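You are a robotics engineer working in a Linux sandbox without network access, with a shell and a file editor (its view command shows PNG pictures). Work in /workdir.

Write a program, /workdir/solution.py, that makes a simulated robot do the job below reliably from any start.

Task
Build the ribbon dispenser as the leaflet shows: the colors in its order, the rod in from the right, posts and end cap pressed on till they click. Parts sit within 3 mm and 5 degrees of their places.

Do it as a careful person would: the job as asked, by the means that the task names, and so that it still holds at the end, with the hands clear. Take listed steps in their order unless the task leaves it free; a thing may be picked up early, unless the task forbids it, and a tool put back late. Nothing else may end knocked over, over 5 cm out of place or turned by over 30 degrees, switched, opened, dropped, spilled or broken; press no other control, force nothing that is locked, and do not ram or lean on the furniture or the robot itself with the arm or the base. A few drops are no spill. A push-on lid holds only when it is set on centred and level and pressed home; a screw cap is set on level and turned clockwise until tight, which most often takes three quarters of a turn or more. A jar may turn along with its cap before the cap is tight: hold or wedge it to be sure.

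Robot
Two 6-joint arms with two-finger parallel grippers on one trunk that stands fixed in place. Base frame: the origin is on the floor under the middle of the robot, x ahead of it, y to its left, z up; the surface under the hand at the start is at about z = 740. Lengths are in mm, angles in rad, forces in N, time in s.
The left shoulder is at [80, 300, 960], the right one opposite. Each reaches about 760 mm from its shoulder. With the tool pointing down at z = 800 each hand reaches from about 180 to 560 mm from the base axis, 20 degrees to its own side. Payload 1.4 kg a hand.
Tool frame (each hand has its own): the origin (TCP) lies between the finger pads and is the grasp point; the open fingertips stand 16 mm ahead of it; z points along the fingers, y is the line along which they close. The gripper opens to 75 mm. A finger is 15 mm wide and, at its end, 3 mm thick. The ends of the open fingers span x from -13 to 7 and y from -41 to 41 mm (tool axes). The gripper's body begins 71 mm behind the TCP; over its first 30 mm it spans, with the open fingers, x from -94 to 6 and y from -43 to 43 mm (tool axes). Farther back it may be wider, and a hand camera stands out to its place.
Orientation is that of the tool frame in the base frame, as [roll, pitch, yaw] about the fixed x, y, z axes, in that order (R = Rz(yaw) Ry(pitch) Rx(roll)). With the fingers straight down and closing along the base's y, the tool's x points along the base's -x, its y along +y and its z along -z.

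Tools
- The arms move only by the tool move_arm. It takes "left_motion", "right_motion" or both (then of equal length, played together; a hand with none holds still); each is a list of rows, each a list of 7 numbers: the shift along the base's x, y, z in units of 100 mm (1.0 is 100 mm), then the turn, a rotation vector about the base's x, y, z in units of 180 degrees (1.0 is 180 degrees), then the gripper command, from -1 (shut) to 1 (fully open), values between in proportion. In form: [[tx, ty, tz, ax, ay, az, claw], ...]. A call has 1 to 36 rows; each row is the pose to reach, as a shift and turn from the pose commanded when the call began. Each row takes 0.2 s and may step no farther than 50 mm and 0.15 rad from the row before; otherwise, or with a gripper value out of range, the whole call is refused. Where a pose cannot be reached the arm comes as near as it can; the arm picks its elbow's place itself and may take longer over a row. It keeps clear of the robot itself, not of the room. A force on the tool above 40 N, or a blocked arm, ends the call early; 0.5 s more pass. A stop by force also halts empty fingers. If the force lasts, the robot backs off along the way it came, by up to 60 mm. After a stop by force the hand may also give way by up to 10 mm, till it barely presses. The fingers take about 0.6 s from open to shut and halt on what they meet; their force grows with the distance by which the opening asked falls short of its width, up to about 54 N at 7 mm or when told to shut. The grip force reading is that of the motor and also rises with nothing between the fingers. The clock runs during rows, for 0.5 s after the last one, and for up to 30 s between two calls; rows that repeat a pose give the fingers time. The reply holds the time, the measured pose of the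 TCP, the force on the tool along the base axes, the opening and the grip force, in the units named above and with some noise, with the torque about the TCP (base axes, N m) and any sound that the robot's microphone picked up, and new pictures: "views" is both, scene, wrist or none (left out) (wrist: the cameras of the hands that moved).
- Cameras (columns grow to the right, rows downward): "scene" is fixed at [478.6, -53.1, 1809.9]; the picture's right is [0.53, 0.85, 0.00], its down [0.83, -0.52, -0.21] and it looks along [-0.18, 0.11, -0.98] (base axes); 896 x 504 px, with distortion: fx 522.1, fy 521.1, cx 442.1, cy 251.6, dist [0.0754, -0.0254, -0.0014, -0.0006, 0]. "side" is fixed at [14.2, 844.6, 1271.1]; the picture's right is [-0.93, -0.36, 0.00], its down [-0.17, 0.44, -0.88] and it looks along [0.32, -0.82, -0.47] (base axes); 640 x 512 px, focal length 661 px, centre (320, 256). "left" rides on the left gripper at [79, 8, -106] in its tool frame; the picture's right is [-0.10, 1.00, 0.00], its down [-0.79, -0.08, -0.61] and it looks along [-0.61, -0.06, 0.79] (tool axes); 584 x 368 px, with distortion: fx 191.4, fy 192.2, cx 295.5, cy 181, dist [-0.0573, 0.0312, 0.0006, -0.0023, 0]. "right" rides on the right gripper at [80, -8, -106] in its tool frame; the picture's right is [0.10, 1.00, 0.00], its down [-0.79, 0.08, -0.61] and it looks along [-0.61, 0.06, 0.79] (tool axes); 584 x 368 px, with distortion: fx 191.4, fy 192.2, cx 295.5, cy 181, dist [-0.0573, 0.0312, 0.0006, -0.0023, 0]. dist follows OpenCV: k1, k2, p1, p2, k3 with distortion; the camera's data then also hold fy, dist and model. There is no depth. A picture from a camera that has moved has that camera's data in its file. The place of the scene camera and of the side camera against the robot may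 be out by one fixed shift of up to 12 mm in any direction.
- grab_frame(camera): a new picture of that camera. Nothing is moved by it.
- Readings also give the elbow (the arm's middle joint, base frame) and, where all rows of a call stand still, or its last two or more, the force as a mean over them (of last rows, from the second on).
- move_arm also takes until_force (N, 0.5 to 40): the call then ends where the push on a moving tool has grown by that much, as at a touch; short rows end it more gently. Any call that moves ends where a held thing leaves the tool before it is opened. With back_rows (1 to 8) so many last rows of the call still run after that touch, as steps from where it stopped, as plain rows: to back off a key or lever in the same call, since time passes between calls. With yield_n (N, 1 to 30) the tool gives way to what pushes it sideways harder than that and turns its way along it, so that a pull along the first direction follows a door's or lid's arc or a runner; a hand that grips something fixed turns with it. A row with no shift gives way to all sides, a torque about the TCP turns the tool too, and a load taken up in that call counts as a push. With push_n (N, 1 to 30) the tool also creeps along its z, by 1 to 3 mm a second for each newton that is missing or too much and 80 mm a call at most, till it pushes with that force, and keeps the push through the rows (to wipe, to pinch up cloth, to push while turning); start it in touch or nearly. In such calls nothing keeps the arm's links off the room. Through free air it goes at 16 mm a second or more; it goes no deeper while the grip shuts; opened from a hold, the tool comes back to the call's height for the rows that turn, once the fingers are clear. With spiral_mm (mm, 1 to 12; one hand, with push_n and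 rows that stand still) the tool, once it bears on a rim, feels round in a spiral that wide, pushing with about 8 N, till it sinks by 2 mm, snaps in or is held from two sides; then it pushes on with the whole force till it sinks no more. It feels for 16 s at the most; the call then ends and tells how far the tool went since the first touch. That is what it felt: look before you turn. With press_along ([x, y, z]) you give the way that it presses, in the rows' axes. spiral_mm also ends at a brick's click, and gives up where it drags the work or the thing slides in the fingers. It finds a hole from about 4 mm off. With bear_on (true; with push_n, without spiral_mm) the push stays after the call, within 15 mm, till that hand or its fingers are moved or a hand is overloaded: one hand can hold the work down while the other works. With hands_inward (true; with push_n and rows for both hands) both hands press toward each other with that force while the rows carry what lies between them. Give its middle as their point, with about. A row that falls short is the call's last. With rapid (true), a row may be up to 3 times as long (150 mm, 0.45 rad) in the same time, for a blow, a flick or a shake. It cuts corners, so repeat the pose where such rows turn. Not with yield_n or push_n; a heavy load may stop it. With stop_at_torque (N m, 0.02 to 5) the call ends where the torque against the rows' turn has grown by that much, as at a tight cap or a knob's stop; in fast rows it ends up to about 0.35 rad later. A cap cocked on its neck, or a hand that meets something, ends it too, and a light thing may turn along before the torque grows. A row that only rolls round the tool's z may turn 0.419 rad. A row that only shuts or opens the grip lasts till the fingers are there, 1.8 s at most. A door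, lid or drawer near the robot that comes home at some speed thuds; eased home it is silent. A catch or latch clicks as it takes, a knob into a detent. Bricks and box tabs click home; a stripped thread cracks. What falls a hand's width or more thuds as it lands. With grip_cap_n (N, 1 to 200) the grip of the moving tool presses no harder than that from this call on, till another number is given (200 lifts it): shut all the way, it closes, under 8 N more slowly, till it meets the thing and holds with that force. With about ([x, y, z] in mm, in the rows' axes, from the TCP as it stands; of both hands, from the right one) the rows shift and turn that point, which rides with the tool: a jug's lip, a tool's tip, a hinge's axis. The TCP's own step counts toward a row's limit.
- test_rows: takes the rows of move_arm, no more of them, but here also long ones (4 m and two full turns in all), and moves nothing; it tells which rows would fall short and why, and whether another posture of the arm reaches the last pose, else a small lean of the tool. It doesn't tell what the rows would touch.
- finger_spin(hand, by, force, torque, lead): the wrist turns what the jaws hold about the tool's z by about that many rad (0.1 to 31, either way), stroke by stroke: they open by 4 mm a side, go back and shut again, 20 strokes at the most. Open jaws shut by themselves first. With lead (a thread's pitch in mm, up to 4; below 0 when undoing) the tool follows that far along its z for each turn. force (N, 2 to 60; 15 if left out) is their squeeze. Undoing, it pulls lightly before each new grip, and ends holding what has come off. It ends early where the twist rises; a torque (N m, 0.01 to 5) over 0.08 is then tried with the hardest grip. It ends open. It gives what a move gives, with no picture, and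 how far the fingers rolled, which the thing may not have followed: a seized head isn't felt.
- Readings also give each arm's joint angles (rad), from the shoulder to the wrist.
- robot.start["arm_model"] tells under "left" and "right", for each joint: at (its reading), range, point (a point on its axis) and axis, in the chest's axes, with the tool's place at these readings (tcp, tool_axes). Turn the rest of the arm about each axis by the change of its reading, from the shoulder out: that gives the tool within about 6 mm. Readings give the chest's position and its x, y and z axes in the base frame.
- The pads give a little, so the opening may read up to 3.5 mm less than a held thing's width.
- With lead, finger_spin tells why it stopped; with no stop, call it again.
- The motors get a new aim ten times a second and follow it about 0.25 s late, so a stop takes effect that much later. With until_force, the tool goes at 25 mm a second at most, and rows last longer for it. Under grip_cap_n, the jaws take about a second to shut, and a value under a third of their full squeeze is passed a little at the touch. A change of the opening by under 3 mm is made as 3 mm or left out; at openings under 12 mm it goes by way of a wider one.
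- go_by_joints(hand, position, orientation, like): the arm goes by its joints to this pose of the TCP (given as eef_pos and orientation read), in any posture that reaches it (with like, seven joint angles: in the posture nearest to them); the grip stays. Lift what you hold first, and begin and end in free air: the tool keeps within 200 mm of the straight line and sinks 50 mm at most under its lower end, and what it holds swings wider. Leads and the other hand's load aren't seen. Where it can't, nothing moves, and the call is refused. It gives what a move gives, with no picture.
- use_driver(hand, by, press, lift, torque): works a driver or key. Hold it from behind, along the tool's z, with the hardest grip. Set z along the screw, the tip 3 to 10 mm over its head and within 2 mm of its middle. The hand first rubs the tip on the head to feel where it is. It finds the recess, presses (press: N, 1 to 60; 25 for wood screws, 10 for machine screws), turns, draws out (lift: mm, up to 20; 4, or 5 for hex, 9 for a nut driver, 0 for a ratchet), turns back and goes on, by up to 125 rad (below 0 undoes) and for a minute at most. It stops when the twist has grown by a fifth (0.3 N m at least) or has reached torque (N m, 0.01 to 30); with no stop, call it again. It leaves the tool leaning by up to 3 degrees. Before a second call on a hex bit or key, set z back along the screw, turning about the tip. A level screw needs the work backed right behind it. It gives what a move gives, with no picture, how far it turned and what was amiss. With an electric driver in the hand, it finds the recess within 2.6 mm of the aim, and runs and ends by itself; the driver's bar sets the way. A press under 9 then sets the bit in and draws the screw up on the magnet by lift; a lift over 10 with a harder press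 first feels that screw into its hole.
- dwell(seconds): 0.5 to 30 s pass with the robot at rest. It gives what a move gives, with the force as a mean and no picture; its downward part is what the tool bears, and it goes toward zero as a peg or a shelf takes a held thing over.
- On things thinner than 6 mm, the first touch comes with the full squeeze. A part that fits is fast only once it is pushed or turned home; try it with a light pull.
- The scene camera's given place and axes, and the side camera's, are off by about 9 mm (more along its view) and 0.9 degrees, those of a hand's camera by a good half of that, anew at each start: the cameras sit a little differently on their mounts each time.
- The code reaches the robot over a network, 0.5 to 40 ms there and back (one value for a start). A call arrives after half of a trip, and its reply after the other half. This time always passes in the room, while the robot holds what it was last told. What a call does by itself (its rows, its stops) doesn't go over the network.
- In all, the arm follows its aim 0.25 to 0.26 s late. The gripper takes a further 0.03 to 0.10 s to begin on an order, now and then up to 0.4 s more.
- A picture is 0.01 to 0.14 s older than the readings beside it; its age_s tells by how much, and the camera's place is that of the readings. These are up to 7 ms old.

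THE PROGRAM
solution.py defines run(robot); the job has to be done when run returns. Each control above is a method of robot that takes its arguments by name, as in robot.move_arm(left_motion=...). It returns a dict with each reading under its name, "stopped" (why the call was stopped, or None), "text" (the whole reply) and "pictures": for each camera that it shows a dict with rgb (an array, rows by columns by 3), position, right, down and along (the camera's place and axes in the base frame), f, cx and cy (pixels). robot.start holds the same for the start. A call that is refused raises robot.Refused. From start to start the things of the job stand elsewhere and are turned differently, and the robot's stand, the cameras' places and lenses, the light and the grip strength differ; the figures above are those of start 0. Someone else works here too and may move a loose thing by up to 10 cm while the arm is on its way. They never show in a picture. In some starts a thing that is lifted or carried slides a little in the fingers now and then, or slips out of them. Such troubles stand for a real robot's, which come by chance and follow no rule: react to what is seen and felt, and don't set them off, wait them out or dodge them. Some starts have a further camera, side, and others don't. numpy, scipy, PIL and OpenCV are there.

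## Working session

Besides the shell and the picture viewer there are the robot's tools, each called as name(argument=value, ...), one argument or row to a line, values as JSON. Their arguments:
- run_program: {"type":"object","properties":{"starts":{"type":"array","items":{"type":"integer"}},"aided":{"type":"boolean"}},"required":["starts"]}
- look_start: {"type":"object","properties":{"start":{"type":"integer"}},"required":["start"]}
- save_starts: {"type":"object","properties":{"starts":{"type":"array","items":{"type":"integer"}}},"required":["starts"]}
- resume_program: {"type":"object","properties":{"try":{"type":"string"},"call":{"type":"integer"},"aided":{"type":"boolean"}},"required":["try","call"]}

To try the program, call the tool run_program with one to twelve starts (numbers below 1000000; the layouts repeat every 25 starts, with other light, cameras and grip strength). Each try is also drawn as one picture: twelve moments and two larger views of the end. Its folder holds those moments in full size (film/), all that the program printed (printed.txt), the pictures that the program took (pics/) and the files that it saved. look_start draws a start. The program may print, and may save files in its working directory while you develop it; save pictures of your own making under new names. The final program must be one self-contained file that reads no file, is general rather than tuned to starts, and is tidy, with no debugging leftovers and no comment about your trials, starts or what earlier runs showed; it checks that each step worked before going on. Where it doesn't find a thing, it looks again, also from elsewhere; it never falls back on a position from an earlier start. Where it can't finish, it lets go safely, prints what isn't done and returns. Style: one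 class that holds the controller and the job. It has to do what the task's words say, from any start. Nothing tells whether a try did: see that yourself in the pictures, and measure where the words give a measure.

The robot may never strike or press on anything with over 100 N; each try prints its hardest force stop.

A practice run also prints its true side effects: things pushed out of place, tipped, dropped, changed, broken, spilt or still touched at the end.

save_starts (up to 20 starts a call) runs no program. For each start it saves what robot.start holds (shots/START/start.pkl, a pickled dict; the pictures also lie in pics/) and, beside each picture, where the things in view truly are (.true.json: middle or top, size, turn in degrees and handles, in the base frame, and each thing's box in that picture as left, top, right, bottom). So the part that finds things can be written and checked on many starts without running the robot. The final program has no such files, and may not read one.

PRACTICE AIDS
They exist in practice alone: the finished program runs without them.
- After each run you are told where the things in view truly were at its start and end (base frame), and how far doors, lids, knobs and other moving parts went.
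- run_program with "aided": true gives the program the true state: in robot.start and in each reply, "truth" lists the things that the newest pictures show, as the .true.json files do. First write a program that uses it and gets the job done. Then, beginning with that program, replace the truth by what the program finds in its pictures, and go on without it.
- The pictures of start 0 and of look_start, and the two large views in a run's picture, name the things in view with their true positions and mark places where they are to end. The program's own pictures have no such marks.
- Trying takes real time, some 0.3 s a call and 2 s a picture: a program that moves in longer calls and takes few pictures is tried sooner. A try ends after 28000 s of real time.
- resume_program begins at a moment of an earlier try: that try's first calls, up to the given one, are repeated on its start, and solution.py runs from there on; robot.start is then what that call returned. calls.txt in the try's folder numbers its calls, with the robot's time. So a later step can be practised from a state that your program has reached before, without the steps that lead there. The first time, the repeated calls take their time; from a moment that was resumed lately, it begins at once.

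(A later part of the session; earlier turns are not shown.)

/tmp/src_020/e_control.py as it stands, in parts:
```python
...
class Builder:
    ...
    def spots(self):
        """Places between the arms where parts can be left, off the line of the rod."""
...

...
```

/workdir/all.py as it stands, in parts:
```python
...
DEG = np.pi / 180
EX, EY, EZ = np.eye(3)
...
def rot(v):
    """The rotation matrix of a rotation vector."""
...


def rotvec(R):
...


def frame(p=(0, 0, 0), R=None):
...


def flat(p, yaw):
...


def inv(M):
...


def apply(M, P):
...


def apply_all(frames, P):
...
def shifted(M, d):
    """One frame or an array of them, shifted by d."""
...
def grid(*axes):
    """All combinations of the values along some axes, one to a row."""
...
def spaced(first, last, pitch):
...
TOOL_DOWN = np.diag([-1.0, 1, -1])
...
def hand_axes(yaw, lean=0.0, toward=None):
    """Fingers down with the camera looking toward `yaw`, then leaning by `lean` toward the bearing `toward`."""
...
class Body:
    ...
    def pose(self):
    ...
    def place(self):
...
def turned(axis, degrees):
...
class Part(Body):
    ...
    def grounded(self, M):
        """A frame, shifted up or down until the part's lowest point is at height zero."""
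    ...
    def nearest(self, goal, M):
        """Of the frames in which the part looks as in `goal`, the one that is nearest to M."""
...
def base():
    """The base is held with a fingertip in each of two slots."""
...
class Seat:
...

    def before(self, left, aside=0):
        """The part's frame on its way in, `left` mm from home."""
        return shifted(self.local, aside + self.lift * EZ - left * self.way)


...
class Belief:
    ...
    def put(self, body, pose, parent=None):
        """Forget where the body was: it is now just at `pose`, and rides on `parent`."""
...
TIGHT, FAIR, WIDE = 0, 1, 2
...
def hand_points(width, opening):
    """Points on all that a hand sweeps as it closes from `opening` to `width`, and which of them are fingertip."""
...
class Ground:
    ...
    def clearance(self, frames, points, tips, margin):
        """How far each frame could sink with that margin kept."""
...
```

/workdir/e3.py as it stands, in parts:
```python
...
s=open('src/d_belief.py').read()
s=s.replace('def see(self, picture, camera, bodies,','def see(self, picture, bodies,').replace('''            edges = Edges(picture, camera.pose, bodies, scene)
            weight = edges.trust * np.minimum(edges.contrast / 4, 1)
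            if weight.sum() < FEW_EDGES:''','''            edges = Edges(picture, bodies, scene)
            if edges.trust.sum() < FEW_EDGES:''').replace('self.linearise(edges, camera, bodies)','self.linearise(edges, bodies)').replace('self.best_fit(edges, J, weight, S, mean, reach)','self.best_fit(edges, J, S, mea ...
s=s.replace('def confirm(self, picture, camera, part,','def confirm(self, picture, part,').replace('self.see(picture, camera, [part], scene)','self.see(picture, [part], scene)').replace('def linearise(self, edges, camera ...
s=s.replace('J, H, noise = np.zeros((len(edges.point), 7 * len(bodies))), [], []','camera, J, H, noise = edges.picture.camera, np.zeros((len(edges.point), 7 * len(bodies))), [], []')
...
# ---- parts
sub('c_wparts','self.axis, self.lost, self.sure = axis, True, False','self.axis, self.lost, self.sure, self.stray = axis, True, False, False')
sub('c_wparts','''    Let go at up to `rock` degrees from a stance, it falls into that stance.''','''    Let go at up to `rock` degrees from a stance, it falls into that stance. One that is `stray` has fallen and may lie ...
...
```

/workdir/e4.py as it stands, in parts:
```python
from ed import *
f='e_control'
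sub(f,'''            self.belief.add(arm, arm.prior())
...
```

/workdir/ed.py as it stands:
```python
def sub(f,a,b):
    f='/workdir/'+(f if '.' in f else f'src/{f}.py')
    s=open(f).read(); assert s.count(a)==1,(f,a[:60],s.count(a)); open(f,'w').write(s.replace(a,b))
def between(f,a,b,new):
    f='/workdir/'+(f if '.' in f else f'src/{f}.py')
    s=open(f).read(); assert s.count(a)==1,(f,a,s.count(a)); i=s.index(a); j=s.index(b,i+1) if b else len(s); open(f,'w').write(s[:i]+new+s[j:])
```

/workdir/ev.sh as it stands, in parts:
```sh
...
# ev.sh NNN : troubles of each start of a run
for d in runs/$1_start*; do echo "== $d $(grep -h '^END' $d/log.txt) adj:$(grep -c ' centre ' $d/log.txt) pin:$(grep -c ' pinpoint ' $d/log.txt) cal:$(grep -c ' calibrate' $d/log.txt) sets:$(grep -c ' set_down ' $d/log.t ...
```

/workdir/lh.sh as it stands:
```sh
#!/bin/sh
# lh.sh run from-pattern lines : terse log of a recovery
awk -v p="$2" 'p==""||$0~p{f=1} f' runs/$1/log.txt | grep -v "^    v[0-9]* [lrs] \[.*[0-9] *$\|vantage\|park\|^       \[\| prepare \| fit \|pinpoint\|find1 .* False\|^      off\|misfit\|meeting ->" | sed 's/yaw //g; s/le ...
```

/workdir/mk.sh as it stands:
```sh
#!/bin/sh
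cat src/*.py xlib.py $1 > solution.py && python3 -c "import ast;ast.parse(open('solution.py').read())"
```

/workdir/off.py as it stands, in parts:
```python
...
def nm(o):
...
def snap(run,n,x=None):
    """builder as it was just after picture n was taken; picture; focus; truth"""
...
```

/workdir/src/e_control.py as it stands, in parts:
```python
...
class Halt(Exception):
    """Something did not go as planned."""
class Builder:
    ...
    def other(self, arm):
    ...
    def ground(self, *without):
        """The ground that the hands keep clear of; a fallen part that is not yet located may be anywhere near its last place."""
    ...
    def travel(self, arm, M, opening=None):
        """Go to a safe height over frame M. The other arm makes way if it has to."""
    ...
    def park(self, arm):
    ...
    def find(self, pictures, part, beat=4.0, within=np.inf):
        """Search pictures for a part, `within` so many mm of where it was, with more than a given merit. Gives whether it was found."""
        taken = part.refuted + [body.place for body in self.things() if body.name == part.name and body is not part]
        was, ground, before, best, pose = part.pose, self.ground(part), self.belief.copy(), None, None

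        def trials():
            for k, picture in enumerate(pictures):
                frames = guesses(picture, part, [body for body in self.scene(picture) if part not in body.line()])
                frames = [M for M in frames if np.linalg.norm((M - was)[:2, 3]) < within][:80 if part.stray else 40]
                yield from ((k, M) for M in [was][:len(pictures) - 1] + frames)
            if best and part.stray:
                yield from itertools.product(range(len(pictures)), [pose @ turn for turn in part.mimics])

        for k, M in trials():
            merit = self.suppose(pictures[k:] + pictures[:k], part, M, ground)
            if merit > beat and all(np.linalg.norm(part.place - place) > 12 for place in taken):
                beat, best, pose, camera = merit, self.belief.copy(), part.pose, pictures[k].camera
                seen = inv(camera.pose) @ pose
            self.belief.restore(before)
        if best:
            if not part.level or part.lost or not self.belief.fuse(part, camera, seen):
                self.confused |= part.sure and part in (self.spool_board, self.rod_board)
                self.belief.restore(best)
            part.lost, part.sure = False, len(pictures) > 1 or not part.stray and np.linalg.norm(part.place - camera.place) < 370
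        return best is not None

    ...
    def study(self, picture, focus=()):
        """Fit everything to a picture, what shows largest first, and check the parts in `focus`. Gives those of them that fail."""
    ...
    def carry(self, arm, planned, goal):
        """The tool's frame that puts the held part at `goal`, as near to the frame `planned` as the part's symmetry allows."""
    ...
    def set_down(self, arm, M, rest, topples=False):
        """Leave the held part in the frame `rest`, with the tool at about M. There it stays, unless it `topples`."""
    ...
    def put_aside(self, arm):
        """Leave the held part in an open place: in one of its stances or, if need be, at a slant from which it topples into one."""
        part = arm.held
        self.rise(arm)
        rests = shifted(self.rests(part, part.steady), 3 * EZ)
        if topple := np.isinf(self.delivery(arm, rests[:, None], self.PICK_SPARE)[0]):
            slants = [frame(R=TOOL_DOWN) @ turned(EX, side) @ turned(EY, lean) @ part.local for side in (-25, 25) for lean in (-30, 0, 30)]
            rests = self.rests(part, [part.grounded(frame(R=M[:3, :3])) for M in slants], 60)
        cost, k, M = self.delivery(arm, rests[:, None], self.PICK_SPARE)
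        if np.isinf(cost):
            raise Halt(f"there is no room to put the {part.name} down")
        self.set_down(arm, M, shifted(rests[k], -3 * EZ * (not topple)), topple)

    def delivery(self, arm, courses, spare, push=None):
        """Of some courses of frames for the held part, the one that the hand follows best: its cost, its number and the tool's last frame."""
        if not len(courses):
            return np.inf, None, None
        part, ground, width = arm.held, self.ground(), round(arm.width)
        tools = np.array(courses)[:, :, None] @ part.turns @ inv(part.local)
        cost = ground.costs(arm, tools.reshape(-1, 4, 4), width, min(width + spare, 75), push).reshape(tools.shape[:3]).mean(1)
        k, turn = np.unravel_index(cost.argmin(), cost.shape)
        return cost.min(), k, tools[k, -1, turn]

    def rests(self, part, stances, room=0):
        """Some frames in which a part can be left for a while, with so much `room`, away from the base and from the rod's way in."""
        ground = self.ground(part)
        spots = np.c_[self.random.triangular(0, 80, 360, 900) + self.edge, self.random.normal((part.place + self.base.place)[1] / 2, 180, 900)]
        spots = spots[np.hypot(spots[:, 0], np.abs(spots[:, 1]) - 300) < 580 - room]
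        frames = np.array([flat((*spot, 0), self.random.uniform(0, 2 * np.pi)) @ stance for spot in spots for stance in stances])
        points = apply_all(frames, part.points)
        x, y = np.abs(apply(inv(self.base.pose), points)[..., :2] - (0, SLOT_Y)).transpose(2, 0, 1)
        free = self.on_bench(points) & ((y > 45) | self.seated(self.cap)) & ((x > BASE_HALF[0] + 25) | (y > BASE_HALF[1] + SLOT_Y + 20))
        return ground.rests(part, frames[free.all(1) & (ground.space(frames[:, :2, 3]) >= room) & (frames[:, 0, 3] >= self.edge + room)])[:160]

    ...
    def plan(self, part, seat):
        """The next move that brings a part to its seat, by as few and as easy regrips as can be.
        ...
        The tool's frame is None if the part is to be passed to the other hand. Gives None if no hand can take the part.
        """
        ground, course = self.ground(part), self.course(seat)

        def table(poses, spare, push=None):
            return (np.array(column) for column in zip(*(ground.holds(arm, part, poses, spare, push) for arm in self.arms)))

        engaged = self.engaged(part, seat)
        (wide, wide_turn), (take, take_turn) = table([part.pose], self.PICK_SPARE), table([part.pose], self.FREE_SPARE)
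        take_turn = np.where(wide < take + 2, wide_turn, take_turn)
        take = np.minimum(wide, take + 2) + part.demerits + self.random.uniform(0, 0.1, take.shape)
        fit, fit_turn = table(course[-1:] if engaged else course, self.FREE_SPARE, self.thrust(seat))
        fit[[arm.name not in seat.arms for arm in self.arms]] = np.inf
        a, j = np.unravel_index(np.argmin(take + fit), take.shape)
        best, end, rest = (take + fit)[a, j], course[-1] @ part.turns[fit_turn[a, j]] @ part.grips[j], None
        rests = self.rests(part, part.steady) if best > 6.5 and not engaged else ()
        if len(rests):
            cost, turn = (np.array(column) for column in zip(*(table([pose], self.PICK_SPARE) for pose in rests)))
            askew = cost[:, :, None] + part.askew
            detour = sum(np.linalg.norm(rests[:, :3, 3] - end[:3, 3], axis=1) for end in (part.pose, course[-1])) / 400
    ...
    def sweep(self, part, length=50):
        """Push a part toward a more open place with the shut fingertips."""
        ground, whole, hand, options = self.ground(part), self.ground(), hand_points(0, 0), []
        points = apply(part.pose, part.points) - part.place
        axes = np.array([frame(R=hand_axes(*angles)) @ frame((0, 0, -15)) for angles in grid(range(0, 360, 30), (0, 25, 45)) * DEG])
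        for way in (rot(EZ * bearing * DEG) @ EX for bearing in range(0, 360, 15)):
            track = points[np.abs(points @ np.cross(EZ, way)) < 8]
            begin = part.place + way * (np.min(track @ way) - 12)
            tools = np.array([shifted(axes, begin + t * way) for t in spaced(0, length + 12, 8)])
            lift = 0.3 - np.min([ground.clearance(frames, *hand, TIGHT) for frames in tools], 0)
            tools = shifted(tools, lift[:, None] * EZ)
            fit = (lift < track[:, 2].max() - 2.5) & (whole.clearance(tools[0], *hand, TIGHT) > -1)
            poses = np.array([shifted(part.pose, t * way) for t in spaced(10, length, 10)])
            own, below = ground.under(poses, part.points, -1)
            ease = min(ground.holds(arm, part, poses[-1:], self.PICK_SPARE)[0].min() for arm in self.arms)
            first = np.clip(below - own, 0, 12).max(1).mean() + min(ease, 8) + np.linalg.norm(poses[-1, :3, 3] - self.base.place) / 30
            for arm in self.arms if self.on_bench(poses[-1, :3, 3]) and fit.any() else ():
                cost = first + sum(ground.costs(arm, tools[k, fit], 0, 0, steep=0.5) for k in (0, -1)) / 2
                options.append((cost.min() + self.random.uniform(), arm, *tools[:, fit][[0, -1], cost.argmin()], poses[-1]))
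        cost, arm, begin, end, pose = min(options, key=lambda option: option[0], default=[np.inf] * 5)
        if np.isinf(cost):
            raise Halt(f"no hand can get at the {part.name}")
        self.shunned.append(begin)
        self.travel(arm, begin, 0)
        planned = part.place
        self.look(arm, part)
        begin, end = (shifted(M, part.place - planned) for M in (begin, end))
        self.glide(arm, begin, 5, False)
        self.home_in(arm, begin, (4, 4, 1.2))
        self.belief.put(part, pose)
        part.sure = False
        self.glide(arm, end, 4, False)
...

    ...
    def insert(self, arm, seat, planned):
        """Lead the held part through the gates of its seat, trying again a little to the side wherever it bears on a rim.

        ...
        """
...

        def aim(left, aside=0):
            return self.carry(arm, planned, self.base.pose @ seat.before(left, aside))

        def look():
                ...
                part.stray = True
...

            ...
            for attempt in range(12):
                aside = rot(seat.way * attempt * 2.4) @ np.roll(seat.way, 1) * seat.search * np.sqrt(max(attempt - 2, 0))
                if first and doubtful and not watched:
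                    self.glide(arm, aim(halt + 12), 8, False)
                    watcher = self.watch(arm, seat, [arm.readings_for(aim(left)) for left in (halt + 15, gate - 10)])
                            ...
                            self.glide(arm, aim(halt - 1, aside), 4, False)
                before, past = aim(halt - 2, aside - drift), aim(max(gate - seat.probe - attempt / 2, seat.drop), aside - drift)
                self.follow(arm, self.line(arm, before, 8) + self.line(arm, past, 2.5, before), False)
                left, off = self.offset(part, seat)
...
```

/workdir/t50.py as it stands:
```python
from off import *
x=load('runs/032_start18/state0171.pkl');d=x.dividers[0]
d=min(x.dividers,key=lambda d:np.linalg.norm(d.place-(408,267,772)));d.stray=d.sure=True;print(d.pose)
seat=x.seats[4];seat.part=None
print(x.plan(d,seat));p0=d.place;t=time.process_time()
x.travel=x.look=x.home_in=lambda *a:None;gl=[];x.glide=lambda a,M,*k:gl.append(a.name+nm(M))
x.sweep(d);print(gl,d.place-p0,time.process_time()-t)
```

View /workdir/tmp/a.png

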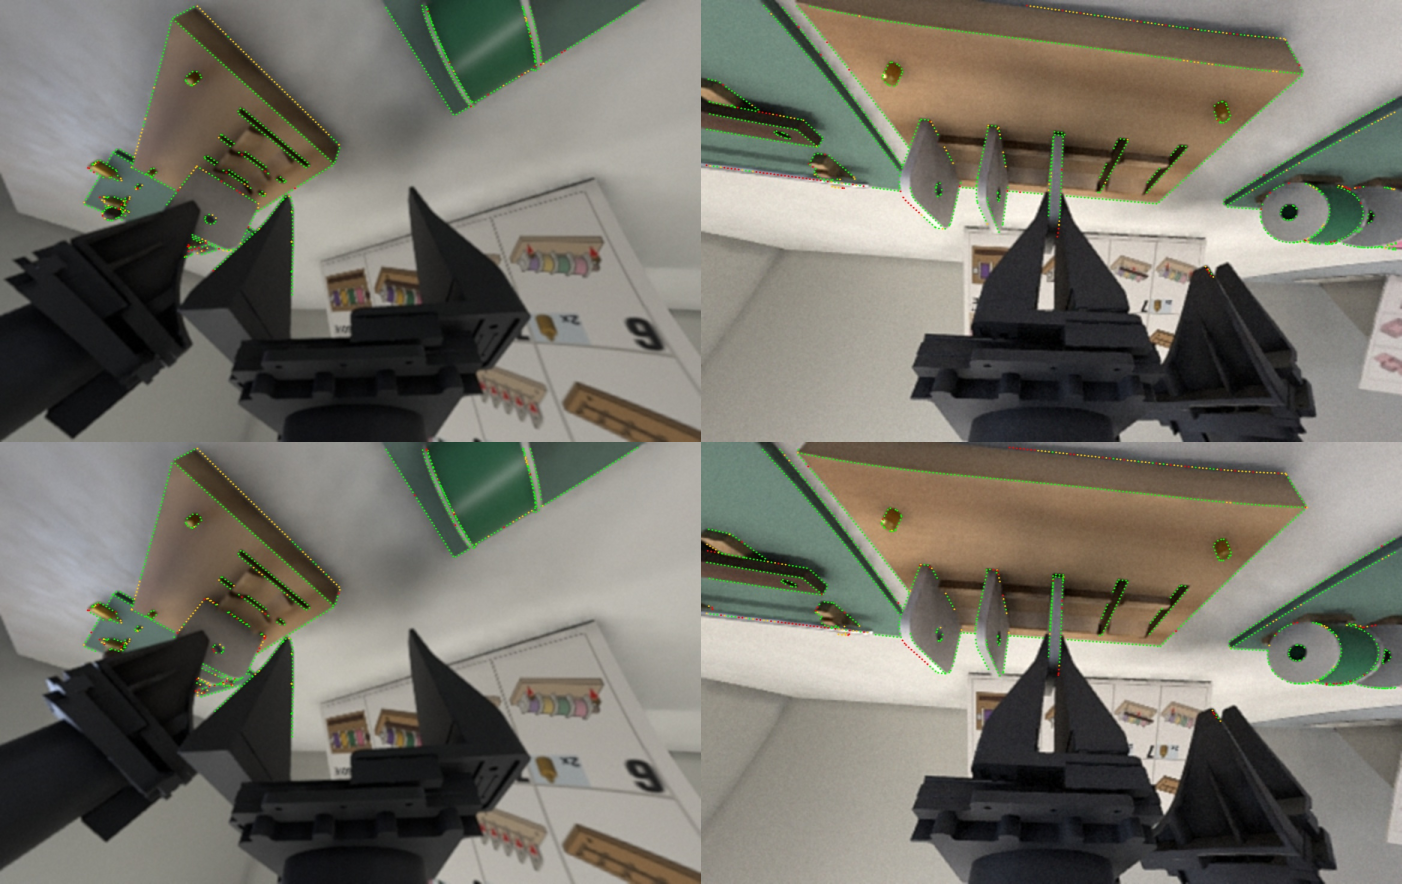

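```bash
cd /workdir && cat > t51.py <<'E'
from off import *
run=sys.argv[1]
for n in map(int,sys.argv[2:]):
    x,p,focus,truth=snap(run,n);x.study(p,focus);a=[a for a in x.arms if a.held][0];d=a.held
    B=x.base.pose;t=min((t for t in truth if 'divider' in t['name']),key=lambda t:np.linalg.norm(t['centre']-d.place));b=[t for t in truth if 'base' in t['name']][0]
    R=rot(EZ*b['yaw']*DEG);G=d.nearest(B,d.pose)
    print(n,'belief',apply(inv(B),d.place),rotvec(G[:3,:3].T@d.pose[:3,:3])/DEG,'true',R.T@(np.array(t['centre'])-b['centre'])+(0,0,18),t['yaw']-b['yaw'],t.get('tilt'),t.get('size'))
print(t)
E
python3 t51.py 033_start8 60 62 64 66 68 70 72 76 80; grep -A45 "^266 " runs/033_start8/log.txt | grep off | cut -c1-80 | head -30
```

```text
60 belief [ 0.98 20.12 72.08] [-0.34  0.21  0.42] true [ 2.05 19.92 72.  ] 0.0 0 [6.0, 70.0, 62.0]
62 belief [ 0.13 18.69 60.02] [-0.37  0.02  0.98] true [ 0.99 18.97 60.  ] 0.0 0 [6.0, 70.0, 62.0]
64 belief [-0.65 19.36 57.73] [ 0.16 -0.11  0.76] true [-0.   19.03 58.  ] -1.0 1 [6.0, 70.0, 62.0]
66 belief [-0.1  19.   59.46] [-0.27  0.12  0.51] true [ 1.05 19.97 59.  ] -2.0 2 [6.0, 70.0, 62.0]
68 belief [-0.92 21.14 59.81] [0.14 0.44 0.08] true [ 0.15 22.02 59.  ] -2.0 1 [6.0, 70.0, 62.0]
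70 belief [-2.27 20.07 60.82] [ 0.07 -0.31  0.22] true [-0.95 20.08 60.  ] -1.0 0 [6.0, 70.0, 62.0]
72 belief [-0.62 21.48 83.42] [ 0.08  0.38 -0.16] true [ 0.15 22.02 83.  ] -2.0 1 [6.0, 70.0, 62.0]
76 belief [ 0.39 20.36 59.89] [-0.1  -0.2   0.18] true [ 2.1  20.92 60.  ] -1.0 0 [6.0, 70.0, 62.0]
80 belief [ 0.03 20.51 59.64] [ 0.83 -0.09  0.05] true [ 1.1  20.97 59.  ] -2.0 1 [6.0, 70.0, 62.0]
{'name': 'white divider', 'centre': [414.0, 54.0, 799.0], 'size': [6.0, 70.0, 62.0], 'yaw': -89.0, 'tilt': 1, 'foot_top_z': [767.0, 830.0]}
      off 38.4 [-0.8  1.5  0. ] F [-0.6  0.2  0.2]
      off 14.9 [0.5 0.3 0. ] F [-0.5 -0.1  0.8]
      off 11.1 [-0.1  0.2  0. ] F [-0.8  0.   5.5]
      off 12.5 [ 0.1 -1.5  0. ] F [1.1 0.6 0.5]
      off 12.2 [ 0.6 -1.5  0. ] F [1.6 0.6 0. ]
      off 10.9 [0.1 0.8 0. ] F [-1.3 -0.2  3.3]
      off 14.6 [0.1 1.  0. ] F [ 0.2 -0.3 -0.3]
      off 12.5 [-1.5  0.3  0. ] F [-1.  -0.7  3.8]
      off 17.9 [-1.6  0.5  0. ] F [-0.4 -0.1  0.2]
      off 11.2 [-0.2 -0.3  0. ] F [-0.9  0.2  3.1]
      off 12.8 [-0.4 -1.4  0. ] F [1.1 1.6 0.3]
      off 12.2 [ 0.4 -1.1  0. ] F [0.9 0.8 0. ]
      off 10.5 [-0.1 -0.3  0. ] F [-1.4  0.7  2.9]
      off 16.7 [-0.5  1.2  0. ] F [-0.3 -0.4 -1.1]
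      off 15.6 [-0.7 -0.1  0. ] F [ 0.4 -0.6 -0.2]
      off 10.5 [ 0.  -1.2  0. ] F [-0.9 -0.2  6.5]
      off 18.5 [-2.8  2.5  0. ] F [0.3 0.5 0. ]
      off 13.9 [0.2 0.5 0. ] F [ 0.7  0.4 -0.7]
      off 11.0 [-0.1  1.9  0. ] F [-1.5 -0.3  3.5]
      off 12.2 [-0.1  1.2  0. ] F [0.1 1.1 0.4]
      off 13.1 [-1.   0.2  0. ] F [ 0.3  0.5 -0.2]
      off 10.7 [0.4 0.3 0. ] F [-0.9 -0.5  3.1]
      off 16.4 [-1.7  1.9  0. ] F [-0.7 -0.6  0.1]
      off 14.4 [-1.2  0.6  0. ] F [-0.4 -0.8 -0.3]
      off 10.2 [ 0.  -0.1  0. ] F [-2.5 -0.5  1.7]
      off 12.0 [ 0.5 -0.7  0. ] F [ 0.6 -0.2 -0.1]
      off 13.5 [1. 1. 0.] F [0.9 0.4 0.3]
      off 10.6 [0.8 1.8 0. ] F [-1.6  0.3  5.4]
      off 13.7 [-0.  -0.5  0. ] F [0.3 0.6 0.4]
      off 13.9 [ 0.1 -2.2  0. ] F [0.1 0.3 0.1]
```

```bash
cd /workdir && python3 - <<'E'
from ed import *
sub('c_wparts','''    def before(self, left, aside=0):
        """The part's frame on its way in, `left` mm from home."""
        return shifted(self.local, aside + self.lift * EZ - left * self.way)
''','''    def before(self, left, aside=0, twist=0):
        """The part's frame on its way in, `left` mm from home."""
        return shifted(self.local @ frame(R=rot(twist * self.way)), aside + self.lift * EZ - left * self.way)
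''')
sub('e_control','''        def aim(left, aside=0):
            return self.carry(arm, planned, self.base.pose @ seat.before(left, aside))
''','''        def aim(*where):
            return self.carry(arm, planned, self.base.pose @ seat.before(*where))
''')
sub('e_control','''np.sqrt(max(attempt - 2, 0))
''','''np.sqrt(max(attempt - 2, 0))
                twist = 0.6 * (-1) ** attempt * np.sqrt(attempt) / np.abs(part.points).max()
''')
sub('e_control','''seat.drop), aside - drift)
''','''seat.drop), aside - drift, twist)
''')
sub('e_control',"trying again a little to the side wherever","trying again a little shifted and turned wherever")
sub('e_control','''        spots = spots[np.hypot(spots[:, 0], np.abs(spots[:, 1]) - 300) < 580 - room]
''','''        spots = spots[(np.abs(spots[:, 1]) < 600) & (np.hypot(spots[:, 0] - 60, np.abs(spots[:, 1]) - 300) < reach)]
''')
sub('e_control','''    def rests(self, part, stances, room=0):
        """Some frames in which a part can be left for a while, with so much `room`, away from the base and from the rod's way in."""''',
'''    def rests(self, part, stances, room=0, reach=np.inf):
        """Some frames in which a part can be left, with `room` and in `reach` of a shoulder, clear of the base and the rod's way in."""''')
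between('e_control','''        rests = shifted(self.rests(part, part.steady), 3 * EZ)''','    def delivery(','''        slants = [frame(R=TOOL_DOWN) @ turned(EX, side) @ turned(EY, lean) @ part.local for side in (-25, 25) for lean in (-30, 0, 30)]
        slants = [part.grounded(frame(R=M[:3, :3])) for M in slants]
        for stances, room, reach in ((part.steady, 0, 520), (slants, 60, 490), (slants, 40, 520), (slants, 0, 560)):
            rests = self.rests(part, stances, room, reach)
            cost, k, M = self.delivery(arm, shifted(rests, 3 * EZ)[:, None], self.PICK_SPARE)
            if np.isfinite(cost):
                return self.set_down(arm, M, rests[k], stances is slants)
        raise Halt(f"there is no room to put the {part.name} down")

''')
sub('e_control',"        was, ground, before, best, pose = part.pose, self.ground(part),","        was, ground, before, best, pose = part.pose, self.ground(part, self.leaflet),")
E
cat > t52.py <<'E'
from off import *
x,p,focus,truth=snap('033_start8',100);a=[a for a in x.arms if a.held][0]
x.rise=lambda a:None;x.set_down=lambda a,M,r,t:print(nm(M),nm(r),t)
for k in range(4): x.put_aside(a)
E
python3 t52.py; W=110 ./lh.sh 033_start18 "INJECT" 100 | uniq | grep -B6 -m1 -A1 "no hand"; W=100 ./lh.sh 033_start13 "INJECT" 200 | uniq | grep -A1 "sweep\|HALT the"
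```

```text
<534 183 787|yaw 89 lean 57 side -25> <535 210 780|yaw -165 lean 150 side -24> True
<330 -435 805|yaw 81 lean 0 side 24> <321 -423 780|yaw 7 lean 150 side -24> True
<339 -410 807|yaw 26 lean 0 side -24> <354 -414 781|yaw -74 lean -153 side -27> True
<339 -402 807|yaw 22 lean 0 side -24> <353 -406 781|yaw -78 lean -153 side -27> True
 v51 find0 False [ 839 -639 753. ] 0.0s [] [12, 90]
 v53 find1 True [511 13 743.2] 2.8s [9, 8, 0] []
 truth dispenser leaflet [785, 6, 873] -98 0
 v56 find3 True [511 11 742.3] 8.3s [53, 51, 50] [12, 90]
 plan -> None 0.1s
201 445s sweep
HALT no hand can get at the
 plan -> None 0.1s
220 496s sweep
 v64 find3 True [429 151 753.9] 11.4s [492, 485, 453] [12, 90]
--
235 548s sweep
 v68 find3 True [426 150 754.1] 12.7s [732, 730, 683] [12, 90]
--
249 601s sweep
 v72 find3 True [427. 150 754.2] 11.0s [710, 708, 651] [12, 90]
--
264 660s sweep
 v76 find3 True [421 149 753.8] 8.6s [436, 425, 424] [12, 90]
--
281 714s sweep
 v80 find3 True [369 138. 753.2] 12.5s [663, 659, 658] [12, 90]
--
HALT the fingers did not close on the
 v84 find3 True [357 136 753.6] 10.1s [471, 453, 420] [12, 90]
--
HALT the is not where it was
 plan -> (left <0 -1 20|90 10 0> 6 <417 -5 805|0 10 0> None) 0.0s
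--
383 972s sweep
 v111 find3 True [435 141 748.3] 10.2s [411, 390, 308] [12, 90]
```

```bash
cd /workdir && cat > t53.py <<'E'
from off import *
x,p,focus,truth=snap('033_start18',56);d=[d for d in x.dividers if d.stray][0]
x.belief.put(d,shifted(flat((511.5,12,740),-83*DEG+np.pi/2)@d.stances[1],0));d.sure=True;d.lost=False
print(d.place,x.base.place,[(q.place.round(),q.stray,q.sure) for q in x.dividers])
g=x.ground(d)
for arm in x.arms:
    T=(d.pose@d.turns[:,None]@d.grips).reshape(-1,4,4);W=np.tile(d.widths,len(d.turns));ok=(T[:,2,2]<-.45)&(np.abs(T[:,2,1])<.55);r=arm.room(T)
    out=[(round(r[k],2),round(g.clearance(T[k:k+1],*hand_points(W[k],min(W[k]+9,75)),TIGHT)[0],1),W[k],nm(T[k])) for k in np.flatnonzero(ok&(r>-0.05))]
    print(arm.name,*sorted(out,key=lambda o:-o[1]-20*min(o[0],.06))[:5],sep='\n  ')
E
python3 t53.py
```

```text
[511.5   12.   743.05] [402.13   5.79 740.02] [(array([347., 429., 779.]), False, True), (array([347., 383., 779.]), False, True), (array([512.,  12., 743.]), True, True), (array([422., -36., 785.]), False, True), (array([423., -78., 785.]), False, True)]
left
  (np.float64(0.22), np.float64(0.3), np.int64(70), '<489 9 757|yaw 6 lean 15 side 0>')
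  (np.float64(0.22), np.float64(-0.1), np.int64(70), '<512 12 756|yaw 6 lean 19 side 0>')
  (np.float64(0.36), np.float64(-0.7), np.int64(70), '<510 11 755|yaw 6 lean 30 side 0>')
  (np.float64(0.22), np.float64(-1.0), np.int64(70), '<490 9 756|yaw 6 lean 15 side 0>')
  (np.float64(0.22), np.float64(-1.3), np.int64(70), '<512 12 755|yaw 6 lean 19 side 0>')
right
  (np.float64(0.03), np.float64(0.3), np.int64(70), '<489 9 757|yaw 6 lean 15 side 0>')
  (np.float64(0.26), np.float64(-0.7), np.int64(70), '<510 11 755|yaw 6 lean 30 side 0>')
  (np.float64(0.03), np.float64(-0.1), np.int64(70), '<512 12 756|yaw 6 lean 19 side 0>')
  (np.float64(0.03), np.float64(-1.0), np.int64(70), '<490 9 756|yaw 6 lean 15 side 0>')
  (np.float64(0.26), np.float64(-1.8), np.int64(70), '<510 11 754|yaw 6 lean 30 side 0>')
```

```bash
cd /workdir && python3 - <<'E'
from ed import *
between('e_control','''        (wide, wide_turn), (take, take_turn) = table''','''        fit, fit_turn = table''','''        take, take_turn = map(np.array, zip(*(table([shifted(part.pose, lift * EZ)], spare) for lift, spare in (
            (0, self.PICK_SPARE), (0, self.FREE_SPARE), (2 * part.stray, self.FREE_SPARE)))))
        take += np.array([0, 2, 5])[:, None, None]
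        take, take_turn = take.min(0) + part.demerits + self.random.uniform(0, 0.1, take.shape[1:]), take.argmin(0).choose(take_turn)
''')
between('e_control','''        axes = np.array([frame(R=hand_axes(*angles))''','''            poses = np.array([shifted(part.pose, t * way)''','''        axes = np.array([frame(R=hand_axes(*angles)) @ frame((0, 0, -15)) for angles in grid(range(0, 360, 30), (0, 25, 45)) * DEG])
        for way in (rot(EZ * bearing * DEG) @ EX for bearing in range(0, 360, 15)):
            track = points[np.abs(points @ np.cross(EZ, way)) < 8]
            rim = track[track @ way < np.min(track @ way) + 8]
            tools = np.array([shifted(axes, part.place + (np.min(rim @ way) + t) * way) for t in spaced(-12, length, 8)])
            tools = shifted(tools, (0.3 - np.min([ground.clearance(frames, *hand, TIGHT) for frames in tools], 0))[:, None] * EZ)
            tips = apply_all(tools[0], hand[0])[..., 2].min(1) - part.place[2]
            fit = (tips < rim[:, 2].max() - 2) & (whole.clearance(tools[0], *hand, TIGHT) > -1)
''')
sub('t53.py',"(511.5,12,740)","(511.5,12,739.3)")
E
cat >> t53.py <<'E'
r=x.plan(d,x.seats[2]);print(r[0].name,nm(d.pose@r[1]));p0=d.place
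x.travel=x.look=x.home_in=lambda *a:None;gl=[];x.glide=lambda a,M,*k:gl.append(a.name+nm(M))
x.sweep(d);print(gl,d.place-p0)
E
python3 t53.py | tail -2; python3 t50.py | tail -2;  W=110 ./lh.sh 033_start6 "INJECT" 200 | uniq | grep -B4 -A3 "out of reach" | cut -c1-200; grep "   !" runs/033_start6/log.txt | grep -v thud | cut -c1-250
```

```text
right <510 11 755|yaw 6 lean 30 side 0>
['left<499 64 757|yaw -90 lean 25 side 0>', 'left<515 4 757|yaw -90 lean 25 side 0>', 'left<513 10 757|yaw -90 lean 25 side 0>'] [ 12.94 -48.3    0.  ]
       [  0.  ,   0.  ,   0.  ,   1.  ]]), np.int64(62), None, None)
['left<450 279 803|yaw 0 lean 25 side 0>', 'left<390 263 803|yaw 0 lean 25 side 0>', 'left<396 265 803|yaw 0 lean 25 side 0>'] [-48.3  -12.94   0.  ] 0.3108561990000003
 v37 find1 True [469 168 760.5] 2.5s [6, 5, 0] []
 truth dispenser leaflet [728, 91, 873] -98 0
 v40 find3 True [480. 172 757.4] 8.8s [282, 236, 188] [12, 90]
152 354s sweep
 ! 156 left hand out of reach, approached as far as the arm can: row 10 (row 10: the arm would meet the other 
HALT a pose was out of reach
 v44 find3 True [483 151 756.9] 8.4s [257, 256, 252] [12, 90]
 plan -> (left <-9 -5 0|0 -180 -90> 62 None None) 0.8s
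168 410s take left <-9 -5 0|0 -180 -90> 62 16
   ! 156 left hand out of reach, approached as far as the arm can: row 10 (row 10: the arm would meet the other arm; short by 5.0 mm and 0.0 rad)
```

```bash
cd /workdir && python3 - <<'E'
from ed import *
sub('e_control','''        self.shunned.append(begin)
        self.travel(arm, begin, 0)
''','''        self.shunned.append(begin)
        self.park(self.other(arm))
        self.travel(arm, begin, 0)
''')
E
sed -i 's/^DROP=dict.*/DROP=dict(divider=0.1,spool=0.45,rod=0.6,cap=0.6,post=0.3,bar=0.6)/; s/^X.tidy=.*//' x7.py; ./mk.sh x7.py
```

```text
(no output)
```

run_program(
  starts=[2,5,9,14,15,20],
  aided=true,
)

```text
start 2: the program ran to its end; ended at 1347 s after 659 calls; force stops 0; side effects: none; picture: runs/034_start2/film.png
truly, at the start (base frame, mm): dispenser base middle [420.0, -26.0, 758.0], turned -28.0 degrees; white divider middle [353.0, 377.0, 779.0], turned -103.0 degrees; white divider middle [343.0, 332.0, 779.0], turned -103.0 degrees; white divider middle [332.0, 288.0, 779.0], turned -103.0 degrees; white divider middle [322.0, 243.0, 779.0], turned -103.0 degrees; white divider middle [312.0, 198.0, 779.0], turned -103.0 degrees; pink ribbon spool middle [438.0, 230.0, 776.0], turned -13.0 degrees; green ribbon spool middle [424.0, 168.0, 776.0], turned -13.0 degrees; yellow ribbon spool middle [467.0, 355.0, 776.0], turned -13.0 degrees; purple ribbon spool middle [453.0, 293.0, 776.0], turned -13.0 degrees; spool rod middle [515.0, -312.0, 764.0], turned 176.0 degrees; dark guide bar middle [450.0, -306.0, 760.0], turned -94.0 degrees; rod end cap middle [369.0, -375.0, 759.0], turned -5.0 degrees; brass guide post middle [381.0, -220.0, 763.0], turned 86.0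 degrees; brass guide post middle [361.0, -285.0, 756.0], turned 5.0 degrees; spool board middle [386.0, 275.0, 750.0], turned -103.0 degrees
truly, at the end (base frame, mm): dispenser base middle [399.0, -1.0, 758.0], turned -86.0 degrees; white divider middle [424.0, -83.0, 785.0], turned -86.0 degrees; white divider middle [422.0, -42.0, 785.0], turned -86.0 degrees; white divider middle [419.0, 0.0, 785.0], turned -87.0 degrees; white divider middle [416.0, 42.0, 785.0], turned -87.0 degrees; white divider middle [413.0, 85.0, 785.0], turned -86.0 degrees; pink ribbon spool middle [415.0, 63.0, 794.0], turned 4.0 degrees; green ribbon spool middle [417.0, 21.0, 794.0], turned 3.0 degrees; yellow ribbon spool middle [420.0, -22.0, 794.0], turned -177.0 degrees; purple ribbon spool middle [968.0, 139.0, 768.0], turned 23.0 degrees; spool rod middle [419.0, -3.0, 794.0], turned -176.0 degrees; dark guide bar middle [378.0, -126.0, 744.0], turned -2.0 degrees; rod end cap middle [424.0, 174.0, 759.0], turned 179.0 degrees; brass guide post middle [356.0, -88.0, 781.0], turned 68.0 degrees; brass guide post middle [346.0, 80.0, 781.0], turned -60.0 degrees; rod board middle [445.0, -306.0, 752.0], turned -94.0 degrees
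GAVE UP purple spool the purple spool is nowhere to be seen
GAVE UP bar no hand can get at the bar
Not done: bar

start 5: the program ran to its end; ended at 803 s after 434 calls; force stops 0; side effects: ribbon cap on the floor; picture: runs/034_start5/film.png
truly, at the start (base frame, mm): dispenser base middle [448.0, 0.0, 758.0], turned 166.0 degrees; white divider middle [352.0, 403.0, 779.0], turned -77.0 degrees; white divider middle [363.0, 359.0, 779.0], turned -77.0 degrees; white divider middle [374.0, 314.0, 779.0], turned -77.0 degrees; white divider middle [384.0, 269.0, 779.0], turned -77.0 degrees; white divider middle [395.0, 224.0, 779.0], turned -77.0 degrees; pink ribbon spool middle [494.0, 310.0, 776.0], turned 13.0 degrees; green ribbon spool middle [509.0, 247.0, 776.0], turned 13.0 degrees; yellow ribbon spool middle [464.0, 434.0, 776.0], turned 13.0 degrees; purple ribbon spool middle [479.0, 372.0, 776.0], turned 13.0 degrees; spool rod middle [549.0, -281.0, 764.0], turned 169.0 degrees; dark guide bar middle [485.0, -268.0, 760.0], turned -101.0 degrees; rod end cap middle [396.0, -327.0, 759.0], turned -11.0 degrees; brass guide post middle [393.0, -186.0, 756.0], turned -45.0 degrees; brass guide post middle [441.0, -212.0, 756.0], turned 168.0 degrees; spool board middle [427.0, 327.0, 750.0], turned -77.0 degrees
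truly, at the end (base frame, mm): dispenser base middle [378.0, 23.0, 758.0], turned -95.0 degrees; white divider middle [391.0, -62.0, 785.0], turned -95.0 degrees; white divider middle [394.0, -20.0, 785.0], turned -95.0 degrees; white divider middle [398.0, 22.0, 785.0], turned -95.0 degrees; white divider middle [401.0, 64.0, 785.0], turned -95.0 degrees; white divider middle [405.0, 105.0, 785.0], turned -95.0 degrees; pink ribbon spool middle [403.0, 84.0, 794.0], turned -5.0 degrees; green ribbon spool middle [399.0, 44.0, 794.0], turned -5.0 degrees; yellow ribbon spool middle [397.0, 0.0, 794.0], turned 175.0 degrees; purple ribbon spool middle [392.0, -40.0, 794.0], turned -5.0 degrees; spool rod middle [397.0, 21.0, 794.0], turned 175.0 degrees; dark guide bar middle [330.0, 27.0, 791.0], turned -95.0 degrees; brass guide post middle [337.0, 111.0, 781.0], turned 77.0 degrees; brass guide post middle [323.0, -57.0, 781.0], turned 16.0 degrees; spool board middle [427.0, 327.0, 750.0], turned -77.0 degrees; rod board middle [479.0, -267.0, 752.0], turned -101.0 degrees
GAVE UP end cap no hand can get at the end cap
Not done: end cap

start 9: the program ran to its end; ended at 770 s after 420 calls; force stops 0; side effects: none; picture: runs/034_start9/film.png
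truly, at the start (base frame, mm): dispenser base middle [494.0, 25.0, 758.0], turned 146.0 degrees; white divider middle [326.0, 391.0, 779.0], turned -87.0 degrees; white divider middle [329.0, 346.0, 779.0], turned -87.0 degrees; white divider middle [331.0, 300.0, 779.0], turned -87.0 degrees; white divider middle [334.0, 254.0, 779.0], turned -87.0 degrees; white divider middle [336.0, 208.0, 779.0], turned -87.0 degrees; pink ribbon spool middle [449.0, 274.0, 776.0], turned 3.0 degrees; green ribbon spool middle [452.0, 210.0, 776.0], turned 3.0 degrees; yellow ribbon spool middle [441.0, 402.0, 776.0], turned 3.0 degrees; purple ribbon spool middle [445.0, 338.0, 776.0], turned 3.0 degrees; spool rod middle [518.0, -291.0, 764.0], turned -168.0 degrees; dark guide bar middle [453.0, -303.0, 760.0], turned -78.0 degrees; rod end cap middle [394.0, -391.0, 759.0], turned 12.0 degrees; brass guide post middle [341.0, -237.0, 756.0], turned 115.0 degrees; brass guide post middle [378.0, -288.0, 756.0], turned -86.0 degrees; spool board middle [386.0, 303.0, 750.0], turned -87.0 degrees
truly, at the end (base frame, mm): dispenser base middle [383.0, 7.0, 758.0], turned -91.0 degrees; white divider middle [402.0, -76.0, 785.0], turned -91.0 degrees; white divider middle [403.0, -36.0, 785.0], turned -91.0 degrees; white divider middle [404.0, 7.0, 785.0], turned -91.0 degrees; white divider middle [404.0, 49.0, 785.0], turned -91.0 degrees; white divider middle [405.0, 91.0, 785.0], turned -91.0 degrees; pink ribbon spool middle [403.0, 69.0, 794.0], turned -1.0 degrees; green ribbon spool middle [402.0, 27.0, 794.0], turned -1.0 degrees; yellow ribbon spool middle [403.0, -14.0, 794.0], turned 179.0 degrees; purple ribbon spool middle [402.0, -54.0, 794.0], turned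 -1.0 degrees; spool rod middle [403.0, 8.0, 794.0], turned 179.0 degrees; dark guide bar middle [335.0, 8.0, 791.0], turned 89.0 degrees; rod end cap middle [405.0, 109.0, 794.0], turned -1.0 degrees; brass guide post middle [337.0, 92.0, 781.0], turned -119.0 degrees; brass guide post middle [333.0, -76.0, 781.0], turned 175.0 degrees; rod board middle [448.0, -304.0, 752.0], turned -79.0 degrees
The dispenser is built.

start 14: the program ran to its end; ended at 927 s after 463 calls; force stops 0; side effects: none; picture: runs/034_start14/film.png
truly, at the start (base frame, mm): dispenser base middle [331.0, 151.0, 758.0], turned -159.0 degrees; white divider middle [259.0, 568.0, 779.0], turned -82.0 degrees; white divider middle [265.0, 522.0, 779.0], turned -82.0 degrees; white divider middle [271.0, 477.0, 779.0], turned -82.0 degrees; white divider middle [277.0, 431.0, 779.0], turned -82.0 degrees; white divider middle [284.0, 386.0, 779.0], turned -82.0 degrees; pink ribbon spool middle [390.0, 461.0, 776.0], turned 8.0 degrees; green ribbon spool middle [399.0, 397.0, 776.0], turned 8.0 degrees; yellow ribbon spool middle [373.0, 587.0, 776.0], turned 8.0 degrees; purple ribbon spool middle [382.0, 524.0, 776.0], turned 8.0 degrees; spool rod middle [436.0, -111.0, 764.0], turned 180.0 degrees; dark guide bar middle [370.0, -109.0, 760.0], turned -90.0 degrees; rod end cap middle [294.0, -184.0, 759.0], turned 0.0 degrees; brass guide post middle [276.0, 0.0, 756.0], turned -153.0 degrees; brass guide post middle [323.0, -65.0, 756.0], turned -90.0 degrees; rod board middle [365.0, -109.0, 752.0], turned -90.0 degrees
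truly, at the end (base frame, mm): dispenser base middle [400.0, 162.0, 758.0], turned -93.0 degrees; white divider middle [414.0, 77.0, 785.0], turned -93.0 degrees; white divider middle [417.0, 119.0, 785.0], turned -93.0 degrees; white divider middle [419.0, 161.0, 785.0], turned -93.0 degrees; white divider middle [421.0, 203.0, 785.0], turned -93.0 degrees; white divider middle [424.0, 245.0, 785.0], turned -93.0 degrees; pink ribbon spool middle [423.0, 223.0, 794.0], turned -3.0 degrees; green ribbon spool middle [422.0, 182.0, 794.0], turned 177.0 degrees; yellow ribbon spool middle [418.0, 141.0, 794.0], turned 177.0 degrees; purple ribbon spool middle [415.0, 98.0, 794.0], turned -3.0 degrees; spool rod middle [418.0, 160.0, 794.0], turned -3.0 degrees; dark guide bar middle [352.0, 165.0, 791.0], turned -93.0 degrees; rod end cap middle [424.0, 261.0, 794.0], turned -3.0 degrees; brass guide post middle [356.0, 249.0, 781.0], turned -77.0 degrees; brass guide post middle [347.0, 81.0, 781.0], turned -56.0 degrees; spool board middle [326.0, 484.0, 750.0], turned -82.0 degrees
The dispenser is built.

start 15: the program ran to its end; ended at 942 s after 505 calls; force stops 0; side effects: none; picture: runs/034_start15/film.png
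truly, at the start (base frame, mm): dispenser base middle [414.0, 189.0, 758.0], turned 26.0 degrees; white divider middle [350.0, 543.0, 779.0], turned -74.0 degrees; white divider middle [363.0, 498.0, 779.0], turned -74.0 degrees; white divider middle [376.0, 454.0, 779.0], turned -74.0 degrees; white divider middle [388.0, 410.0, 779.0], turned -74.0 degrees; white divider middle [401.0, 366.0, 779.0], turned -74.0 degrees; pink ribbon spool middle [496.0, 455.0, 776.0], turned 16.0 degrees; green ribbon spool middle [514.0, 394.0, 776.0], turned 16.0 degrees; yellow ribbon spool middle [461.0, 578.0, 776.0], turned 16.0 degrees; purple ribbon spool middle [478.0, 517.0, 776.0], turned 16.0 degrees; spool rod middle [535.0, -89.0, 764.0], turned -162.0 degrees; dark guide bar middle [473.0, -108.0, 760.0], turned -72.0 degrees; rod end cap middle [424.0, -203.0, 759.0], turned 18.0 degrees; brass guide post middle [400.0, -38.0, 756.0], turned -95.0 degrees; brass guide post middle [432.0, -93.0, 756.0], turned 48.0 degrees; rod board middle [468.0, -110.0, 752.0], turned -72.0 degrees
truly, at the end (base frame, mm): dispenser base middle [362.0, 134.0, 758.0], turned -89.0 degrees; white divider middle [383.0, 51.0, 785.0], turned -89.0 degrees; white divider middle [382.0, 92.0, 785.0], turned -89.0 degrees; white divider middle [381.0, 134.0, 785.0], turned -88.0 degrees; white divider middle [380.0, 177.0, 785.0], turned -88.0 degrees; white divider middle [379.0, 218.0, 785.0], turned -88.0 degrees; pink ribbon spool middle [381.0, 195.0, 794.0], turned 1.0 degrees; green ribbon spool middle [381.0, 154.0, 794.0], turned -179.0 degrees; yellow ribbon spool middle [381.0, 114.0, 794.0], turned -179.0 degrees; purple ribbon spool middle [383.0, 72.0, 794.0],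 turned -179.0 degrees; spool rod middle [381.0, 135.0, 794.0], turned -178.0 degrees; dark guide bar middle [314.0, 133.0, 791.0], turned -89.0 degrees; rod end cap middle [378.0, 236.0, 794.0], turned -178.0 degrees; brass guide post middle [316.0, 49.0, 781.0], turned -16.0 degrees; brass guide post middle [312.0, 217.0, 781.0], turned -149.0 degrees; spool board middle [429.0, 469.0, 750.0], turned -74.0 degrees
The dispenser is built.

start 20: the program ran to its end; ended at 1044 s after 539 calls; force stops 0; side effects: none; picture: runs/034_start20/film.png
truly, at the start (base frame, mm): dispenser base middle [471.0, 181.0, 758.0], turned 159.0 degrees; white divider middle [346.0, 575.0, 779.0], turned -81.0 degrees; white divider middle [354.0, 529.0, 779.0], turned -81.0 degrees; white divider middle [361.0, 484.0, 779.0], turned -81.0 degrees; white divider middle [369.0, 439.0, 779.0], turned -81.0 degrees; white divider middle [376.0, 393.0, 779.0], turned -81.0 degrees; pink ribbon spool middle [481.0, 471.0, 776.0], turned 9.0 degrees; green ribbon spool middle [491.0, 408.0, 776.0], turned 9.0 degrees; yellow ribbon spool middle [460.0, 598.0, 776.0], turned 9.0 degrees; purple ribbon spool middle [471.0, 534.0, 776.0], turned 9.0 degrees; spool rod middle [520.0, -130.0, 764.0], turned -172.0 degrees; dark guide bar middle [454.0, -138.0, 760.0], turned -82.0 degrees; rod end cap middle [390.0, -223.0, 759.0], turned 8.0 degrees; brass guide post middle [374.0, -100.0, 756.0], turned 174.0 degrees; brass guide post middle [402.0, -133.0, 756.0], turned 8.0 degrees; rod board middle [449.0, -139.0, 752.0], turned -82.0 degrees
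truly, at the end (base frame, mm): dispenser base middle [376.0, 128.0, 758.0], turned -92.0 degrees; white divider middle [397.0, 169.0, 785.0], turned -92.0 degrees; white divider middle [394.0, 85.0, 785.0], turned -92.0 degrees; white divider middle [396.0, 127.0, 785.0], turned -92.0 degrees; white divider middle [393.0, 43.0, 785.0], turned -92.0 degrees; white divider middle [399.0, 211.0, 785.0], turned -92.0 degrees; pink ribbon spool middle [399.0, 191.0, 794.0], turned 178.0 degrees; green ribbon spool middle [397.0, 148.0, 794.0], turned 178.0 degrees; yellow ribbon spool middle [395.0, 106.0, 794.0], turned 178.0 degrees; purple ribbon spool middle [394.0, 66.0, 794.0], turned -2.0 degrees; spool rod middle [395.0, 126.0, 794.0], turned 178.0 degrees; dark guide bar middle [328.0, 130.0, 791.0], turned -92.0 degrees; rod end cap middle [399.0, 227.0, 794.0], turned 178.0 degrees; brass guide post middle [325.0, 46.0, 781.0], turned 153.0 degrees; brass guide post middle [331.0, 214.0, 781.0], turned 41.0 degrees; spool board middle [416.0, 493.0, 750.0], turned -81.0 degrees
The dispenser is built.
```

```bash
cd /workdir && cat > ev2.sh <<'E'
#!/bin/sh
# ev2.sh NNN : per start, what was dropped and the halts that followed
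for d in runs/$1_start*; do echo "== $d $(grep -h '^END' $d/log.txt)"; awk '/ take /{w=$5" "$6} /INJECTED/{print "DROP",w,$3,$4,$5,$6} /^HALT/&&!/injected/{print} /GAVE|CRASH| sweep | hand_over | calibrate/{sub(/^[0-9]+ [0-9]+s /,"");print}' $d/log.txt | sed 's/ <[^ ]* / /' | cut -c1-90 | uniq -c | awk '!s[$0]++' | head -${2:-16}; done
E
chmod +x ev2.sh; ./ev2.sh 034 20
```

```text
== runs/034_start14 END 14 107 pictures, cpu 149 odd [32, 27]
      1 calibrate
      1 DROP pink spool [414. 223. 891.] row
      1 DROP post [331. -18. 807.] row
      1 DROP rod [ 405. -149. 815.]
      1 DROP end cap [292. -99. 820.] row
      1 DROP bar [347. 170. 826.] row
== runs/034_start15 END 14 117 pictures, cpu 109 odd [17, 14]
      1 calibrate
      1 HALT the divider jams short of its seat
      1 DROP pink spool [464. 327. 890.] row
      1 DROP rod [ 568. -188. 798.]
      1 DROP end cap [508. -48. 816.] row
== runs/034_start2 END 14 199 pictures, cpu 176 odd [18, 16]
      1 calibrate
      1 DROP divider [434. 291. 900.] row
      1 hand_over left divider
      1 DROP yellow spool [483. 296. 892.] row
      1 DROP purple spool [482. 131. 896.] row
      7 HALT the purple spool is nowhere to be seen
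      1 GAVE UP purple spool the purple spool is nowhere to be seen [('purple spool', array([481.,
      1 DROP post [ 340. -239. 788.]
      1 DROP bar [385. -82. 856.] row
      1 sweep bar
      2 HALT no hand can get at the bar
      1 GAVE UP bar no hand can get at the bar [('bar', array([449.,   1., 787.])), ('purple spool
== runs/034_start20 END 14 133 pictures, cpu 151 odd [11, 17]
      1 calibrate
      1 HALT the base lies otherwise than was thought
      1 DROP divider [406. 310. 887.] row
      1 hand_over left divider
      1 DROP green spool [394. 151. 901.] row
      1 hand_over right green spool
      1 HALT the green spool was held awkwardly
      1 DROP purple spool [393. 68. 897.] row
      1 DROP post [341. 269. 899.] row
      1 DROP rod [ 446. -201. 808.]
== runs/034_start5 END 14 111 pictures, cpu 144 odd [18, 11]
      1 calibrate
      1 HALT the divider has slid in the fingers
      1 HALT stopped in row 5 (right hand): the held thing left the tool; the commanded pose is no
      1 DROP rod [ 374. -297. 802.]
      1 DROP end cap [ 306. -141. 819.]
      1 sweep end cap
      2 HALT no hand can get at the end cap
      1 GAVE UP end cap no hand can get at the end cap [('end cap', array([434.,  36., 780.]))]
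      1 DROP bar [ 454. -146. 858.]
== runs/034_start9 END 14 100 pictures, cpu 99 odd [29, 40]
      1 calibrate
      1 HALT the divider jams short of its seat
      1 DROP rod [ 493. -366. 800.]
      1 DROP end cap [ 354. -246. 822.]
```

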